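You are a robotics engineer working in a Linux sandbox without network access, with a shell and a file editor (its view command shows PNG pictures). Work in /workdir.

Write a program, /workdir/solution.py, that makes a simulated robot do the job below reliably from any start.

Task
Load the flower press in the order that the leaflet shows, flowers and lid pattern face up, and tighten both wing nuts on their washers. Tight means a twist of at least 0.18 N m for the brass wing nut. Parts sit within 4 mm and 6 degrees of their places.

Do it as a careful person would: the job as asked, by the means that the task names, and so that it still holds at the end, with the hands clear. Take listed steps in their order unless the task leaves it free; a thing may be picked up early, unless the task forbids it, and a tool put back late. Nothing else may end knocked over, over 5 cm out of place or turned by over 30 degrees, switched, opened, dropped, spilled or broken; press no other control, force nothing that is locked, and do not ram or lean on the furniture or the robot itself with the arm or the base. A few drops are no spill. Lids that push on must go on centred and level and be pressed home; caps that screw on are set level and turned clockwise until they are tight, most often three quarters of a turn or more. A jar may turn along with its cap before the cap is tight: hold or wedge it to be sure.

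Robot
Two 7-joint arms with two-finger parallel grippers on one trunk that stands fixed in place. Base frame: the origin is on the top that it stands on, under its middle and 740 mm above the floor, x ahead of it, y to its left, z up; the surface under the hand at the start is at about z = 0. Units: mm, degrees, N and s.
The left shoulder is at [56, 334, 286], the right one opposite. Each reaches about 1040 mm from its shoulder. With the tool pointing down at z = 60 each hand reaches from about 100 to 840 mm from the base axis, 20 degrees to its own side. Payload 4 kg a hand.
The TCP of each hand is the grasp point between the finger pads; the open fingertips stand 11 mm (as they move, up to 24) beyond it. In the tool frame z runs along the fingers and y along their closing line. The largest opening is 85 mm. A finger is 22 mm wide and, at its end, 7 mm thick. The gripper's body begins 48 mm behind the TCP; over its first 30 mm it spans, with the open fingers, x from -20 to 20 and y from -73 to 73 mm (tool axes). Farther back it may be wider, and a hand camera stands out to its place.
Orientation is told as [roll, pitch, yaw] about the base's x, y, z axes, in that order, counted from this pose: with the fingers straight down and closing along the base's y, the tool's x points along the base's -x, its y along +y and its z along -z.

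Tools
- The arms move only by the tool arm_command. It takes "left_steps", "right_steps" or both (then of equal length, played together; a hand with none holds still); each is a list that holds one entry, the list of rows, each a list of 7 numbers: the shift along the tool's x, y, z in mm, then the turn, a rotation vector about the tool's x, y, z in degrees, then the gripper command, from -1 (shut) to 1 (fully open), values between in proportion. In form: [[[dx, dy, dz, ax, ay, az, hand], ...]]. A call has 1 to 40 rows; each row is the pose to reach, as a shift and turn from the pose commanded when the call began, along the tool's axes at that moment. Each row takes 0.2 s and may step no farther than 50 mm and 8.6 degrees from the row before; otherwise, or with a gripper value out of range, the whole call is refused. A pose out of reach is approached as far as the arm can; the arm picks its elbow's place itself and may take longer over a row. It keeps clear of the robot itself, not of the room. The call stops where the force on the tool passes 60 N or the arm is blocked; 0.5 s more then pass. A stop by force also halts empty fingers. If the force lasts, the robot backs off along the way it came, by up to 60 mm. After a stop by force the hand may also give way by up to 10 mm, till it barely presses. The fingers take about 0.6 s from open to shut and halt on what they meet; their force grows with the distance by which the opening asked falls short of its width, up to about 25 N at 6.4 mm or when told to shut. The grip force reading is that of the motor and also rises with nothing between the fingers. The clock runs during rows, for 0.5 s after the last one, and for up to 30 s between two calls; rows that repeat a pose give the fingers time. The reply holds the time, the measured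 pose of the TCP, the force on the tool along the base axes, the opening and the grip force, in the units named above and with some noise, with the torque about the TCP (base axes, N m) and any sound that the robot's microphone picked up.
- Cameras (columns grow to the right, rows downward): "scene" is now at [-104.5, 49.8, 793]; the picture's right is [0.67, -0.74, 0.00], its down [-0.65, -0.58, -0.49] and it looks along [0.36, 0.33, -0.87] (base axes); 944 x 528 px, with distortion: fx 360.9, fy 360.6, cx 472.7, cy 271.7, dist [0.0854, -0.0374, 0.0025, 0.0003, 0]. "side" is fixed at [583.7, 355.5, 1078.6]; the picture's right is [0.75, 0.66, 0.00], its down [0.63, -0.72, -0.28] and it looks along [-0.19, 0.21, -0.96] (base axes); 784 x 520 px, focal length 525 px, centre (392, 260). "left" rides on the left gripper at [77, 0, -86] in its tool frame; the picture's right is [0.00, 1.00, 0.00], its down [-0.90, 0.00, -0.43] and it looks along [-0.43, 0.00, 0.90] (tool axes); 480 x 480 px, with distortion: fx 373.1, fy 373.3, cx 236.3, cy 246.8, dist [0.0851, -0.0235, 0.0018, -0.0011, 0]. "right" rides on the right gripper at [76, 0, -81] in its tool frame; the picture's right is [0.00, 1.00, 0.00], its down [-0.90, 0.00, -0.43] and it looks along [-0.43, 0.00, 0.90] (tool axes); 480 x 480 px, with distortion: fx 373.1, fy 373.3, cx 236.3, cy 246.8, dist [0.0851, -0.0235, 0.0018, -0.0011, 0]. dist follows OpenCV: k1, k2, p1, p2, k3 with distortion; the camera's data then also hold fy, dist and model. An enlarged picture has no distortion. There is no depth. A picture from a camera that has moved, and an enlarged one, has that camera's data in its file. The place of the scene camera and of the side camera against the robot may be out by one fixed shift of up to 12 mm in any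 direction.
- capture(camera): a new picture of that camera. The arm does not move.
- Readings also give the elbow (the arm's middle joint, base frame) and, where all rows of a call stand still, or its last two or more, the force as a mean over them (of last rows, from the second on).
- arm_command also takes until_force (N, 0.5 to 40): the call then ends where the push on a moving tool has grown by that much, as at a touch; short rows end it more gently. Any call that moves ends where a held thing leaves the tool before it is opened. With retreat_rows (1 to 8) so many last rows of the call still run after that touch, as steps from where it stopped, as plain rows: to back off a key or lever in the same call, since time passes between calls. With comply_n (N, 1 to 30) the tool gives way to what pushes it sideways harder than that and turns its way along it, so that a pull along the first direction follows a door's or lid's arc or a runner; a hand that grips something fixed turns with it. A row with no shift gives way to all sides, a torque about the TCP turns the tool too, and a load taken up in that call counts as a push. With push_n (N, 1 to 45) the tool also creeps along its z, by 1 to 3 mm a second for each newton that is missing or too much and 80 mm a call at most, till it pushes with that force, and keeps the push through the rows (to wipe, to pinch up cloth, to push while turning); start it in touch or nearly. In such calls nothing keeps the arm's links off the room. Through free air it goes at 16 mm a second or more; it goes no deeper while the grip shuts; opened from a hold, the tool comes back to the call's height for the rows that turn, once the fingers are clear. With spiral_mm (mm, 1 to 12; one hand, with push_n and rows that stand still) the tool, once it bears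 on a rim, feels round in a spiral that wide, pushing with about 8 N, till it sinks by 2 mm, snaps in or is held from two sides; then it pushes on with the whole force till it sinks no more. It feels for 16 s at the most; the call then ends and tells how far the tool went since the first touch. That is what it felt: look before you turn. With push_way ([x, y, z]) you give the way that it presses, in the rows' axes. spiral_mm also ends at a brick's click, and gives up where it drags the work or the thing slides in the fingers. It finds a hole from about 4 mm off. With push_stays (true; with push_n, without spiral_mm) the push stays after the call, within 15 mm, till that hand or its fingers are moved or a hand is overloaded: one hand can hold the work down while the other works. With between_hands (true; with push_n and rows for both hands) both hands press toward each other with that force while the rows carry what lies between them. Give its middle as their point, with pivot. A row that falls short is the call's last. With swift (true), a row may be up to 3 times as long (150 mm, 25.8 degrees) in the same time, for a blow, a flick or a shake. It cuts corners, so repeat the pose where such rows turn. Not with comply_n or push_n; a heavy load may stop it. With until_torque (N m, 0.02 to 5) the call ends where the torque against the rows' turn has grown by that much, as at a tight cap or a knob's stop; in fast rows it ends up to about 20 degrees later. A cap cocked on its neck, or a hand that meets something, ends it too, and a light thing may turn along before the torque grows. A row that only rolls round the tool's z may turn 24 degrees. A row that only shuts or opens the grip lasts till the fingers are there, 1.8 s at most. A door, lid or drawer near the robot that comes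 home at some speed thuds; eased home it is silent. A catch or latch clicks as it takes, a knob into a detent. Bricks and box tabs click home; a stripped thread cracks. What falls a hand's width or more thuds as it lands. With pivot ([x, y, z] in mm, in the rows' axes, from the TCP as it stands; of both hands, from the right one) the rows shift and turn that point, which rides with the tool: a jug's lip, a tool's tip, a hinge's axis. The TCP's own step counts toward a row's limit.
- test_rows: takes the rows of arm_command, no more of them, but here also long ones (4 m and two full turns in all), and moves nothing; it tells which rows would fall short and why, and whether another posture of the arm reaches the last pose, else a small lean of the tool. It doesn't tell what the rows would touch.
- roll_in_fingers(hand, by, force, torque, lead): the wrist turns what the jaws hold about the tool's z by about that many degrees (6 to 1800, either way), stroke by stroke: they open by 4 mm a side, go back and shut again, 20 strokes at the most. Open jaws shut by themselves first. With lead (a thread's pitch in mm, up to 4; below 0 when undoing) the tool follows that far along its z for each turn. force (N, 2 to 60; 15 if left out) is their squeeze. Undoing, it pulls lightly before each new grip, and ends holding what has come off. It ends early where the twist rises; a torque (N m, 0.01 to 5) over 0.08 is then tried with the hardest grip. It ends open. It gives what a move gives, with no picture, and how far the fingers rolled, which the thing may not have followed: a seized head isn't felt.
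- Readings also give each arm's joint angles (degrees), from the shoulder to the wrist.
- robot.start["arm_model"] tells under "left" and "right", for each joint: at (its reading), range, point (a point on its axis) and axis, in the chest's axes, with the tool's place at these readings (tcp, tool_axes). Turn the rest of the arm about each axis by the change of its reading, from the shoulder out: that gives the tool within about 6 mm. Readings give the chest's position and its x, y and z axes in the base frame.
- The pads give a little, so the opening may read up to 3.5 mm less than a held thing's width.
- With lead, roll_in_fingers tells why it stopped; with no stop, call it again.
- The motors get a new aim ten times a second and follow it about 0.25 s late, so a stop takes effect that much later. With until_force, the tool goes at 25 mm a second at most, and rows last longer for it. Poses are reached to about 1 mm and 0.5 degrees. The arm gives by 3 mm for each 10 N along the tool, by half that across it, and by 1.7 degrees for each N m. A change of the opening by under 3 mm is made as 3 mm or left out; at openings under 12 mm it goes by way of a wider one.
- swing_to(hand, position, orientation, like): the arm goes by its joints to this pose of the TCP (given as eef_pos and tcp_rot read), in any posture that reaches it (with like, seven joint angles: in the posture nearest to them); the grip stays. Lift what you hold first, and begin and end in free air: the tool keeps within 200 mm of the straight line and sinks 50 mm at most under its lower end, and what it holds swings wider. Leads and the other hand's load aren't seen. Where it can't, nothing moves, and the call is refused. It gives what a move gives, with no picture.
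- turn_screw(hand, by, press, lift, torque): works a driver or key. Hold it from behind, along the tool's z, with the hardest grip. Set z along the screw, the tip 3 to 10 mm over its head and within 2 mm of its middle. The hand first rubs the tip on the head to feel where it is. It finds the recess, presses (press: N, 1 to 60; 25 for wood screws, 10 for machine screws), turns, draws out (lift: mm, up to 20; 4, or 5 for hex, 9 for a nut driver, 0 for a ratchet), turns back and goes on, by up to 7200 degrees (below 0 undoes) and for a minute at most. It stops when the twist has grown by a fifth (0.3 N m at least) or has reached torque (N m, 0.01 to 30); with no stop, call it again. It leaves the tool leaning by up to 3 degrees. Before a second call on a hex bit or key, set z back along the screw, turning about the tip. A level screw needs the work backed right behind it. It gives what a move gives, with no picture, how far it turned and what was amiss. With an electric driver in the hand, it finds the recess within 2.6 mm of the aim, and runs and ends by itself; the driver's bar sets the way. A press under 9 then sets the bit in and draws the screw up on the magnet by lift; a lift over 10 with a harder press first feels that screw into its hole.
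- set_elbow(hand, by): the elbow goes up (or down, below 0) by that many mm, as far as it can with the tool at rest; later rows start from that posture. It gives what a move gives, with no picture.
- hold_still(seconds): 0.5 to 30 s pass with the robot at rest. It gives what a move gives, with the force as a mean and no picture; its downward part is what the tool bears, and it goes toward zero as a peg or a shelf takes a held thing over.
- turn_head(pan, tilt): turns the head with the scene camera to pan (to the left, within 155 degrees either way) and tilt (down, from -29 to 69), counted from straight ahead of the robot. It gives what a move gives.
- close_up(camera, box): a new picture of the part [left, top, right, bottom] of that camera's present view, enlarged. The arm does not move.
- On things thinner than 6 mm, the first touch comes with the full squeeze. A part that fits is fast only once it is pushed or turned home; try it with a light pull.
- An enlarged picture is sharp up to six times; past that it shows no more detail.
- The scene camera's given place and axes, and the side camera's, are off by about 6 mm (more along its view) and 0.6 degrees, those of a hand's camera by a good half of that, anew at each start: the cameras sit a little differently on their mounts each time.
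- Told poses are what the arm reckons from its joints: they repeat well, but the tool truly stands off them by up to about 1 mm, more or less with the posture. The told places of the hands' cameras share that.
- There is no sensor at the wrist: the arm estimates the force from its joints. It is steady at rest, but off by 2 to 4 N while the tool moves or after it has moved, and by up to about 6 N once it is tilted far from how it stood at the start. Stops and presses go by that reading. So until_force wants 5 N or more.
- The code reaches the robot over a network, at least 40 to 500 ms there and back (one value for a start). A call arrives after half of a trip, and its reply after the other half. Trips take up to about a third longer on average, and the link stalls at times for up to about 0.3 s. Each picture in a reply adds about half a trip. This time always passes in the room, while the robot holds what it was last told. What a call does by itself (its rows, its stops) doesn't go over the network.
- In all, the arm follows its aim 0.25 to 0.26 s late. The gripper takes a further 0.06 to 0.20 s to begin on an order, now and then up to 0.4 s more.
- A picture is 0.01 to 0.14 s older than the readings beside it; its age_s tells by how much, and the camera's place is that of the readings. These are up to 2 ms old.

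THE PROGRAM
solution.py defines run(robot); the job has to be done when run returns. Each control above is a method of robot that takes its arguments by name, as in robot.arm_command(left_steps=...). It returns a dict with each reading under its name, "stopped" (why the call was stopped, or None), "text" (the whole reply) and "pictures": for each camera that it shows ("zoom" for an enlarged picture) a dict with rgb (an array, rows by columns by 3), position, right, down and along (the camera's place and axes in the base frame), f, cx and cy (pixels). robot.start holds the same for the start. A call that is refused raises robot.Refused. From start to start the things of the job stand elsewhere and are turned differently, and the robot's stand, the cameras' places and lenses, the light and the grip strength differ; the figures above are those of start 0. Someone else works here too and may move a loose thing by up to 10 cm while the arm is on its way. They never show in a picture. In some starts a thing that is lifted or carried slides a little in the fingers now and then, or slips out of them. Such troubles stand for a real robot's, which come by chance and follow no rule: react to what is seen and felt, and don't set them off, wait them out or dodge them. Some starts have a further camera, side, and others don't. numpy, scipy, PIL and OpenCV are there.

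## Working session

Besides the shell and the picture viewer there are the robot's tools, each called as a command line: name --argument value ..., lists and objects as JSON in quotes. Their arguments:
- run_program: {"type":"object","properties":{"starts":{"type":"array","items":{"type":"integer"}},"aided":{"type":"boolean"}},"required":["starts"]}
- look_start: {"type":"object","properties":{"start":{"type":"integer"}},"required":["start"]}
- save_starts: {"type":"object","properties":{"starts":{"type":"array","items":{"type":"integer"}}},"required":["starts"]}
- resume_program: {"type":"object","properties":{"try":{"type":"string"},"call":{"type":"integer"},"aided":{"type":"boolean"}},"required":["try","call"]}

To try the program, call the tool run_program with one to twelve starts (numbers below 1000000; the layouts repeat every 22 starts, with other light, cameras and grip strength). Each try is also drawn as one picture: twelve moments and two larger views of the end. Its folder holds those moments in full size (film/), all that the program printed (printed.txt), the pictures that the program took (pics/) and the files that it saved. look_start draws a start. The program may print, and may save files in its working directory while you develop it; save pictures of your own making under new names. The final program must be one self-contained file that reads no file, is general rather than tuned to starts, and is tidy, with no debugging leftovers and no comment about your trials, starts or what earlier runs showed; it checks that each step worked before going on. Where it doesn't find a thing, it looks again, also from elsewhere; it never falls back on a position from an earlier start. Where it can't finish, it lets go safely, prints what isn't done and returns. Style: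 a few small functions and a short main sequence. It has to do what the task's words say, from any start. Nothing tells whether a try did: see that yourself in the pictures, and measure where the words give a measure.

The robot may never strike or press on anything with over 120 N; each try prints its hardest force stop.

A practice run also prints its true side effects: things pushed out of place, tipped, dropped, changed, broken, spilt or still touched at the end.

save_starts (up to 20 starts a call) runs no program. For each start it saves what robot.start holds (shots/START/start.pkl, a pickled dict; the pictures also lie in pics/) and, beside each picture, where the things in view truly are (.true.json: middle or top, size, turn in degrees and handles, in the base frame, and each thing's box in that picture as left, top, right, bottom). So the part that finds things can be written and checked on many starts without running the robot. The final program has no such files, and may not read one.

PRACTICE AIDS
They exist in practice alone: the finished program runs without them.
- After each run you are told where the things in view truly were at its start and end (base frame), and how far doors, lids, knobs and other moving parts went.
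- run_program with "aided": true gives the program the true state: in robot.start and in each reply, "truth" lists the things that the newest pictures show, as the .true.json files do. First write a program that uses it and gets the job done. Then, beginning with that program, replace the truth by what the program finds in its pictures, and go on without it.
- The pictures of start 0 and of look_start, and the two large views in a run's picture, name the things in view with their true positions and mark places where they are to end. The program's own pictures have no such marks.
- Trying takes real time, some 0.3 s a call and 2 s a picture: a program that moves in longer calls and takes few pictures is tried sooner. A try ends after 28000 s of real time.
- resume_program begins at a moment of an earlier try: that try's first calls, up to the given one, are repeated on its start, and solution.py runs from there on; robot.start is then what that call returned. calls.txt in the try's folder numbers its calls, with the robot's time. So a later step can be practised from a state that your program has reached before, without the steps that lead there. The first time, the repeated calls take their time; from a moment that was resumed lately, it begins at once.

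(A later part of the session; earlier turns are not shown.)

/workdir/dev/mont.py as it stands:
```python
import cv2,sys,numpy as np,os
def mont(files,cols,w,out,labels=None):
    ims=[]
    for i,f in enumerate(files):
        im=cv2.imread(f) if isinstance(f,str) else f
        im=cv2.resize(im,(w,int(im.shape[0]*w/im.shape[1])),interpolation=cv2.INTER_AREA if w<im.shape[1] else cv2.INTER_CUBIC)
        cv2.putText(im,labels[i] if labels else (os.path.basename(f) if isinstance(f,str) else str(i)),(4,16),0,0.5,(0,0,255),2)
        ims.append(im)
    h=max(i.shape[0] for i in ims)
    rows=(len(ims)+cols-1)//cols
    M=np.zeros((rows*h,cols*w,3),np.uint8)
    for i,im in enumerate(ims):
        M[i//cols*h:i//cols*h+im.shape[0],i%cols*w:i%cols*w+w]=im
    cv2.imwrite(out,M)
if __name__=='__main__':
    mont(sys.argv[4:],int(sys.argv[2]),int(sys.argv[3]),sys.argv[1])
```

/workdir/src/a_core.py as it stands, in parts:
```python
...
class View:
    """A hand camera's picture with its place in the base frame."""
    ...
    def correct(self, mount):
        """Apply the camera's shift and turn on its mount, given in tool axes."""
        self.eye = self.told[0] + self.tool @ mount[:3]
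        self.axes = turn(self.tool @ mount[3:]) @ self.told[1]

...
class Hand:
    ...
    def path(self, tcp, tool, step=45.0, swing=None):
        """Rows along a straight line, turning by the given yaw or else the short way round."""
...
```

run_program --starts '[81,0,3,38,9,4]' --aided true

```text
start 81: the program ran to its end; ended at 69 s after 39 calls; force stops 0; side effects: none; picture: runs/009_start81/film.png
truly, at the start (base frame, mm): flower press base middle [610.0, -615.0, 33.0], turned -3.0 degrees; corrugated card layer middle [708.0, -764.0, 14.0], turned 97.0 degrees; blue daisy blotter middle [538.0, -328.0, 14.0], turned 91.0 degrees; corrugated card layer middle [621.0, -327.0, 14.0], turned 91.0 degrees; cream fern blotter middle [626.0, -774.0, 14.0], turned 97.0 degrees; corrugated card layer middle [543.0, -783.0, 14.0], turned 97.0 degrees; pink viola blotter middle [704.0, -326.0, 14.0], turned 91.0 degrees; corrugated card layer middle [455.0, -329.0, 14.0], turned 91.0 degrees; wooden press lid middle [461.0, -793.0, 17.0], turned 97.0 degrees; steel washer middle [426.0, -588.0, 16.0], turned 69.0 degrees; steel washer middle [443.0, -541.0, 16.0], turned 69.0 degrees; brass wing nut middle [677.0, -532.0, 6.0], turned -134.0 degrees; brass wing nut middle [574.0, -520.0, 6.0], turned -143.0 degrees; mailer leaflet middle [219.0, 70.0, 133.0], turned 90.0 degrees; pink mailer left lid wing middle [452.0, -26.0, 2.0], turned to 0.0 degrees (shut 90.0, open 0.0); pink mailer tuck flap middle [372.0, 80.0, 2.0], turned to -0.0 degrees (shut 90.0, open 0.0)
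truly, at the end (base frame, mm): flower press base middle [610.0, -615.0, 33.0], turned -3.0 degrees; corrugated card layer middle [708.0, -764.0, 14.0], turned 97.0 degrees; blue daisy blotter middle [538.0, -328.0, 14.0], turned 91.0 degrees; corrugated card layer middle [621.0, -327.0, 14.0], turned 91.0 degrees; cream fern blotter middle [626.0, -774.0, 14.0], turned 97.0 degrees; corrugated card layer middle [543.0, -783.0, 14.0], turned 97.0 degrees; pink viola blotter middle [704.0, -326.0, 14.0], turned 91.0 degrees; corrugated card layer middle [455.0, -329.0, 14.0], turned 91.0 degrees; wooden press lid middle [461.0, -793.0, 17.0], turned 97.0 degrees; steel washer middle [426.0, -588.0, 16.0], turned 69.0 degrees; steel washer middle [443.0, -541.0, 16.0], turned 69.0 degrees; brass wing nut middle [677.0, -532.0, 6.0], turned -134.0 degrees; brass wing nut middle [574.0, -520.0, 6.0], turned -143.0 degrees; flower press leaflet middle [247.0, -546.0, 133.0], turned 91.0 degrees; hardware block middle [435.0, -564.0, 8.0], turned 69.0 degrees; mailer leaflet middle [219.0, 70.0, 133.0], turned 90.0 degrees
truly, parts that move: pink mailer left lid wing turns from 90 (shut) to 0 (open) degrees: 0 at the start, 0 to 0 on the way, 0 at the end; pink mailer tuck flap turns from 90 (shut) to 0 (open) degrees: -0 at the start, -0 to -0 on the way, -0 at the end; pink mailer left inner wall turns from 90 (shut) to 0 (open) degrees: 0 at the start, 0 to 0 on the way, 0 at the end

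start 0: the program ran to its end; ended at 55 s after 39 calls; force stops 0; side effects: none; picture: runs/009_start0/film.png
truly, at the start (base frame, mm): flower press base middle [422.0, 599.0, 33.0], turned 111.0 degrees; corrugated card layer middle [643.0, 649.0, 14.0], turned -176.0 degrees; blue daisy blotter middle [179.0, 503.0, 14.0], turned 175.0 degrees; corrugated card layer middle [185.0, 586.0, 14.0], turned 175.0 degrees; cream fern blotter middle [648.0, 566.0, 14.0], turned -176.0 degrees; corrugated card layer middle [653.0, 483.0, 14.0], turned -176.0 degrees; pink viola blotter middle [192.0, 669.0, 14.0], turned 175.0 degrees; corrugated card layer middle [172.0, 421.0, 14.0], turned 175.0 degrees; wooden press lid middle [658.0, 400.0, 17.0], turned -176.0 degrees; steel washer middle [457.0, 402.0, 16.0], turned 170.0 degrees; steel washer middle [408.0, 411.0, 16.0], turned 170.0 degrees; brass wing nut middle [350.0, 379.0, 6.0], turned -67.0 degrees; brass wing nut middle [342.0, 650.0, 6.0], turned 93.0 degrees; flower press leaflet middle [451.0, 209.0, 133.0], turned 173.0 degrees; ribbed drying rack middle [182.0, 545.0, 6.0], turned 175.0 degrees; white tray middle [580.0, -35.0, 12.0], turned 0.0 degrees
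truly, at the end (base frame, mm): flower press base middle [422.0, 599.0, 33.0], turned 111.0 degrees; corrugated card layer middle [643.0, 649.0, 14.0], turned -176.0 degrees; blue daisy blotter middle [179.0, 503.0, 14.0], turned 175.0 degrees; corrugated card layer middle [185.0, 586.0, 14.0], turned 175.0 degrees; cream fern blotter middle [648.0, 566.0, 14.0], turned -176.0 degrees; corrugated card layer middle [653.0, 483.0, 14.0], turned -176.0 degrees; pink viola blotter middle [192.0, 669.0, 14.0], turned 175.0 degrees; corrugated card layer middle [172.0, 421.0, 14.0], turned 175.0 degrees; wooden press lid middle [658.0, 400.0, 17.0], turned -176.0 degrees; steel washer middle [457.0, 402.0, 16.0], turned 170.0 degrees; steel washer middle [408.0, 411.0, 16.0], turned 170.0 degrees; brass wing nut middle [350.0, 379.0, 6.0], turned -67.0 degrees; brass wing nut middle [342.0, 650.0, 6.0], turned 93.0 degrees; flower press leaflet middle [451.0, 209.0, 133.0], turned 173.0 degrees; hardware block middle [433.0, 407.0, 8.0], turned 170.0 degrees; ribbed drying rack middle [651.0, 525.0, 6.0], turned -176.0 degrees

start 3: the program ran to its end; ended at 59 s after 38 calls; force stops 0; side effects: none; picture: runs/009_start3/film.png
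truly, at the start (base frame, mm): flower press base middle [432.0, 474.0, 33.0], turned -175.0 degrees; corrugated card layer middle [641.0, 669.0, 14.0], turned -175.0 degrees; blue daisy blotter middle [173.0, 494.0, 14.0], turned -179.0 degrees; corrugated card layer middle [171.0, 577.0, 14.0], turned -179.0 degrees; cream fern blotter middle [648.0, 586.0, 14.0], turned -175.0 degrees; corrugated card layer middle [655.0, 503.0, 14.0], turned -175.0 degrees; pink viola blotter middle [170.0, 660.0, 14.0], turned -179.0 degrees; corrugated card layer middle [175.0, 411.0, 14.0], turned -179.0 degrees; wooden press lid middle [662.0, 421.0, 17.0], turned -175.0 degrees; steel washer middle [445.0, 402.0, 16.0], turned -180.0 degrees; steel washer middle [395.0, 402.0, 16.0], turned -180.0 degrees; brass wing nut middle [339.0, 628.0, 6.0], turned 121.0 degrees; brass wing nut middle [406.0, 374.0, 8.0], turned -178.0 degrees; flower press leaflet middle [484.0, 226.0, 133.0], turned 175.0 degrees; pressing block middle [290.0, -200.0, 18.0], turned 20.0 degrees; white tray middle [580.0, -35.0, 12.0], turned 0.0 degrees
truly, at the end (base frame, mm): flower press base middle [432.0, 474.0, 33.0], turned -175.0 degrees; corrugated card layer middle [641.0, 669.0, 14.0], turned -175.0 degrees; blue daisy blotter middle [173.0, 494.0, 14.0], turned -179.0 degrees; corrugated card layer middle [171.0, 577.0, 14.0], turned -179.0 degrees; cream fern blotter middle [648.0, 586.0, 14.0], turned -175.0 degrees; corrugated card layer middle [655.0, 503.0, 14.0], turned -175.0 degrees; pink viola blotter middle [170.0, 660.0, 14.0], turned -179.0 degrees; corrugated card layer middle [175.0, 411.0, 14.0], turned -179.0 degrees; wooden press lid middle [662.0, 421.0, 17.0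], turned -175.0 degrees; steel washer middle [445.0, 402.0, 16.0], turned -180.0 degrees; steel washer middle [395.0, 402.0, 16.0], turned -180.0 degrees; brass wing nut middle [339.0, 628.0, 6.0], turned 121.0 degrees; brass wing nut middle [406.0, 374.0, 8.0], turned -178.0 degrees; flower press leaflet middle [484.0, 226.0, 133.0], turned 175.0 degrees; hardware block middle [420.0, 402.0, 8.0], turned -180.0 degrees; ribbed drying rack middle [651.0, 545.0, 6.0], turned -175.0 degrees

start 38: the program ran to its end; ended at 62 s after 40 calls; force stops 0; side effects: none; picture: runs/009_start38/film.png
truly, at the start (base frame, mm): flower press base middle [569.0, -561.0, 33.0], turned 79.0 degrees; corrugated card layer middle [711.0, -767.0, 14.0], turned 91.0 degrees; blue daisy blotter middle [538.0, -336.0, 14.0], turned 81.0 degrees; corrugated card layer middle [620.0, -350.0, 14.0], turned 81.0 degrees; cream fern blotter middle [628.0, -769.0, 14.0], turned 91.0 degrees; corrugated card layer middle [545.0, -772.0, 14.0], turned 91.0 degrees; pink viola blotter middle [702.0, -363.0, 14.0], turned 81.0 degrees; corrugated card layer middle [456.0, -323.0, 14.0], turned 81.0 degrees; wooden press lid middle [462.0, -774.0, 17.0], turned 91.0 degrees; steel washer middle [441.0, -573.0, 16.0], turned 88.0 degrees; steel washer middle [443.0, -523.0, 16.0], turned 88.0 degrees; brass wing nut middle [670.0, -513.0, 6.0], turned 55.0 degrees; brass wing nut middle [498.0, -651.0, 6.0], turned 90.0 degrees; pink mailer left lid wing middle [452.0, -26.0, 2.0], turned to 0.0 degrees (shut 90.0, open 0.0); ribbed drying rack middle [579.0, -343.0, 6.0], turned 81.0 degrees; pink mailer left back ear middle [536.0, -33.0, 2.0], turned to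 0.0 degrees (shut 90.0, open 0.0)
truly, at the end (base frame, mm): flower press base middle [569.0, -561.0, 33.0], turned 79.0 degrees; corrugated card layer middle [711.0, -767.0, 14.0], turned 91.0 degrees; blue daisy blotter middle [538.0, -336.0, 14.0], turned 81.0 degrees; corrugated card layer middle [620.0, -350.0, 14.0], turned 81.0 degrees; cream fern blotter middle [628.0, -769.0, 14.0], turned 91.0 degrees; corrugated card layer middle [545.0, -772.0, 14.0], turned 91.0 degrees; pink viola blotter middle [702.0, -363.0, 14.0], turned 81.0 degrees; corrugated card layer middle [456.0, -323.0, 14.0], turned 81.0 degrees; wooden press lid middle [462.0, -774.0, 17.0], turned 91.0 degrees; steel washer middle [441.0, -573.0, 16.0], turned 88.0 degrees; steel washer middle [443.0, -523.0, 16.0], turned 88.0 degrees; brass wing nut middle [670.0, -513.0, 6.0], turned 55.0 degrees; brass wing nut middle [498.0, -651.0, 6.0], turned 90.0 degrees; flower press leaflet middle [276.0, -592.0, 133.0], turned 84.0 degrees; hardware block middle [442.0, -548.0, 8.0], turned 88.0 degrees; pink mailer left lid wing middle [452.0, -26.0, 2.0], turned to 0.0 degrees (shut 90.0, open 0.0)
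truly, parts that move: pink mailer left lid wing turns from 90 (shut) to 0 (open) degrees: 0 at the start, 0 to 0 on the way, 0 at the end; pink mailer left back ear turns from 90 (shut) to 0 (open) degrees: 0 at the start, 0 to 0 on the way, 0 at the end; pink mailer left inner wall turns from 90 (shut) to 0 (open) degrees: 0 at the start, 0 to 0 on the way, 0 at the end

start 9: the program ran to its end; ended at 67 s after 37 calls; force stops 0; side effects: none; picture: runs/009_start9/film.png
truly, at the start (base frame, mm): flower press base middle [585.0, -569.0, 33.0], turned 52.0 degrees; corrugated card layer middle [709.0, -804.0, 14.0], turned 92.0 degrees; blue daisy blotter middle [536.0, -344.0, 14.0], turned 89.0 degrees; corrugated card layer middle [619.0, -345.0, 14.0], turned 89.0 degrees; cream fern blotter middle [626.0, -807.0, 14.0], turned 92.0 degrees; corrugated card layer middle [543.0, -810.0, 14.0], turned 92.0 degrees; pink viola blotter middle [702.0, -346.0, 14.0], turned 89.0 degrees; corrugated card layer middle [453.0, -342.0, 14.0], turned 89.0 degrees; wooden press lid middle [460.0, -813.0, 17.0], turned 92.0 degrees; steel washer middle [452.0, -597.0, 16.0], turned 95.0 degrees; steel washer middle [447.0, -547.0, 16.0], turned 95.0 degrees; brass wing nut middle [456.0, -644.0, 17.0], turned 95.0 degrees; brass wing nut middle [762.0, -382.0, 6.0], turned 18.0 degrees; pink mailer left lid wing middle [452.0, -26.0, 2.0], turned to 0.0 degrees (shut 90.0, open 0.0); pink mailer left back ear middle [536.0, -33.0, 2.0], turned to 0.0 degrees (shut 90.0, open 0.0); pink mailer lid middle [452.0, 80.0, 2.0], turned to -0.0 degrees (shut 90.0, open 0.0)
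truly, at the end (base frame, mm): flower press base middle [585.0, -569.0, 33.0], turned 52.0 degrees; corrugated card layer middle [709.0, -804.0, 14.0], turned 92.0 degrees; blue daisy blotter middle [536.0, -344.0, 14.0], turned 89.0 degrees; corrugated card layer middle [619.0, -345.0, 14.0], turned 89.0 degrees; cream fern blotter middle [626.0, -807.0, 14.0], turned 92.0 degrees; corrugated card layer middle [543.0, -810.0, 14.0], turned 92.0 degrees; pink viola blotter middle [702.0, -346.0, 14.0], turned 89.0 degrees; corrugated card layer middle [453.0, -342.0, 14.0], turned 89.0 degrees; wooden press lid middle [460.0, -813.0, 17.0], turned 92.0 degrees; steel washer middle [452.0, -597.0, 16.0], turned 95.0 degrees; steel washer middle [447.0, -547.0, 16.0], turned 95.0 degrees; brass wing nut middle [456.0, -644.0, 17.0], turned 95.0 degrees; brass wing nut middle [762.0, -382.0, 6.0], turned 18.0 degrees; hardware block middle [450.0, -572.0, 8.0], turned 95.0 degrees; ribbed drying rack middle [584.0, -809.0, 6.0], turned 92.0 degrees; flower press leaflet middle [265.0, -463.0, 133.0], turned 78.0 degrees
truly, parts that move: pink mailer left lid wing turns from 90 (shut) to 0 (open) degrees: 0 at the start, 0 to 0 on the way, 0 at the end; pink mailer left back ear turns from 90 (shut) to 0 (open) degrees: 0 at the start, 0 to 0 on the way, 0 at the end; pink mailer lid turns from 90 (shut) to 0 (open) degrees: -0 at the start, -0 to -0 on the way, -0 at the end; pink mailer left inner wall turns from 90 (shut) to 0 (open) degrees: 0 at the start, 0 to 0 on the way, 0 at the end

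start 4: the program ran to its end; ended at 67 s after 41 calls; force stops 0; side effects: none; picture: runs/009_start4/film.png
truly, at the start (base frame, mm): flower press base middle [413.0, 488.0, 33.0], turned 177.0 degrees; corrugated card layer middle [611.0, 670.0, 14.0], turned -175.0 degrees; blue daisy blotter middle [195.0, 494.0, 14.0], turned -180.0 degrees; corrugated card layer middle [195.0, 577.0, 14.0], turned -180.0 degrees; cream fern blotter middle [619.0, 588.0, 14.0], turned -175.0 degrees; corrugated card layer middle [626.0, 505.0, 14.0], turned -175.0 degrees; pink viola blotter middle [194.0, 660.0, 14.0], turned -180.0 degrees; corrugated card layer middle [195.0, 411.0, 14.0], turned -180.0 degrees; wooden press lid middle [634.0, 422.0, 17.0], turned -175.0 degrees; steel washer middle [443.0, 415.0, 16.0], turned 179.0 degrees; steel washer middle [393.0, 416.0, 16.0], turned 179.0 degrees; brass wing nut middle [383.0, 628.0, 6.0], turned -39.0 degrees; brass wing nut middle [449.0, 575.0, 6.0], turned 103.0 degrees; ribbed drying rack middle [623.0, 546.0, 6.0], turned -175.0 degrees; flower press leaflet middle [367.0, 256.0, 133.0], turned -180.0 degrees; hardware block middle [418.0, 415.0, 8.0], turned 179.0 degrees
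truly, at the end (base frame, mm): flower press base middle [413.0, 488.0, 33.0], turned 177.0 degrees; corrugated card layer middle [611.0, 670.0, 14.0], turned -175.0 degrees; blue daisy blotter middle [195.0, 494.0, 14.0], turned -180.0 degrees; corrugated card layer middle [195.0, 577.0, 14.0], turned -180.0 degrees; cream fern blotter middle [619.0, 588.0, 14.0], turned -175.0 degrees; corrugated card layer middle [626.0, 505.0, 14.0], turned -175.0 degrees; pink viola blotter middle [194.0, 660.0, 14.0], turned -180.0 degrees; corrugated card layer middle [195.0, 411.0, 14.0], turned -180.0 degrees; wooden press lid middle [634.0, 422.0, 17.0], turned -175.0 degrees; steel washer middle [443.0, 415.0, 16.0], turned 179.0 degrees; steel washer middle [393.0, 416.0, 16.0], turned 179.0 degrees; brass wing nut middle [383.0, 628.0, 6.0], turned -39.0 degrees; brass wing nut middle [449.0, 575.0, 6.0], turned 103.0 degrees; hardware block middle [418.0, 415.0, 8.0], turned 179.0 degrees; flower press leaflet middle [367.0, 256.0, 133.0], turned -180.0 degrees; ribbed drying rack middle [623.0, 546.0, 6.0], turned -175.0 degrees
```

```bash
cd /workdir; cut -c1-60,105-220 runs/009_start81/log.txt; cut -c1-60,105-220 runs/009_start9/log.txt
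```

```text
12s survey [ 460.6 -578.6  395.4] [-120.    10.     0.4] err0.9] T [-0.22 -0.48  0.11] q [-40  23  -3  63  -9  96  97] el 674 
15s survey [ 266.5 -750.8  393.9] [-151.6   10.1    0.4] err] T [ 0.14 -0.12  0.14] q [-65  22  10  64 -14  96 101] el 675 
19s survey [ 534.2 -330.4  394.7] [-87.7  10.2   0.3] err [-] T [-0.14 -0.1   0.04] q [-17  24 -17  62  -3  96  93] el 670 
27s cal [ 640.3 -309.4  121.6] [45.1  0.  -0.1] err [ 0.88 -0.08 -0.22  0.16] q [  17   48   31   73  -25   65 -120] el 564 
32s cal [ 627.1 -332.6  247. ] [135.    0.2  -0.2] err [ 0.6 [ 0.13 -0.24  0.12] q [  5  38  11  64  -7  79 -40] el 618 
37s cal [ 603.5 -344.9  121.9] [-135.     0.     0.1] err [0.16 0.22 0.16] q [ -7  42 -10  81   8  58  40] el 599 
42s cal [ 616.  -322.1  247.1] [-45.1   0.1   0.3] err [ 0.4 [ 0.03 -0.08  0.26] q [-16  40 -33  66  21  80 120] el 609 
56s small [ 737.7 -520.2  109.9] [11.4 -0.1 -0. ] err [0.94 .12 -0.35  0.06] q [ -10   68   28   27  -26   87 -146] el 438 
63s small [ 560.3 -460.9  109.6] [104.4   0.1  -0.4] err [1.[ 0.   -0.3  -0.05] q [-10  39   8  89  -6  52 -55] el 611 
68s small [ 367.6 -602.5  118.5] [-166.4    0.     0. ] err .2] T [0.11 0.07 0.12] q [-53  29 -16 109  11  44  45] el 654 
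10s survey [ 452.4 -586.   394.8] [-119.9    9.9    0. ] err1.5] T [-0.09 -0.08 -0.14] q [-56  25 -30  62   2  96  89] el 668 
12s survey [ 257.5 -757.7  394.7] [-152.1    9.8    0. ] err1. ] T [-0.09  0.18 -0.02] q [-82  24 -17  62  -3  96  93] el 671 
16s survey [ 526.  -336.2  394.7] [-88.   10.1  -0.2] err [-] T [ 0.45 -0.07 -0.19] q [-30  27 -41  62   7  96  85] el 663 
25s cal [ 636.6 -326.6  120.5] [44.  0.  0.] err [-0.87  0.38  0.16 -0.04] q [   7   46   14   73  -11   62 -128] el 578 
30s cal [ 623.3 -350.7  246.3] [134.    0.1   0.1] err [-0.4 [-0.01 -0.21  0.01] q [ -6  38  -7  64   5  78 -47] el 619 
35s cal [ 600.2 -362.7  120.4] [-136.4    0.     0. ] err [-] T [-0.18 -0.08  0.06] q [-19  45 -27  81  22  60  31] el 587 
42s cal [ 613.8 -339.   247. ] [-46.2   0.    0.1] err [-0.4 [ 0.02 -0.08 -0.06] q [-14  39 -26  66  16  79 124] el 616 
51s small [ 402.3 -673.   119.7] [-150.9    0.    -0.1] err .3] T [ 0.06 -0.03 -0.01] q [-46  35  -1  94   1  51  73] el 629 
59s small [ 783.3 -351.8  109.2] [54.2  0.  -0.3] err [-20.0 T [-0.06 -0.08 -0.08] q [   0   77   38    5  -37   98 -122] el 375 
66s small [ 409.7 -672.   117.7] [-163.3    0.4    0.1] err  -1.6] T [-0.35  0.   -0.06] q [-46  36  -2  94   1  50  60] el 627 
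```

```bash
cd /workdir
cat > dev/ld.py <<'E'
import sys,glob,pickle,numpy as np,cv2,os,time
sys.path.insert(0,'/workdir/dev')
from mont import mont
np.set_printoptions(precision=2,suppress=True,linewidth=200)
for _f in sorted(glob.glob('/workdir/src/*.py')): exec(compile(open(_f).read(),_f,'exec'))
def log(*a): print(*a)
def load(path,mount=None):
    v=View.__new__(View);v.__dict__.update(pickle.load(open(path,'rb')))
    if mount is not None: v.correct(mount)
    return v
def bgr(v): return np.ascontiguousarray(v.rgb[:,:,::-1])
E
python3 -c "
exec(open('dev/ld.py').read())
fs=[f'runs/009_start{n}/{k}.pkl' for n in (0,3,4,9,38,81) for k in ('sv0','sv1','baseside','smallz0','smallz1','smallz2')]
mont([bgr(load(f)) for f in fs],6,300,'view/a.png',[f[14:-4] for f in fs])"
```

```text
(no output)
```

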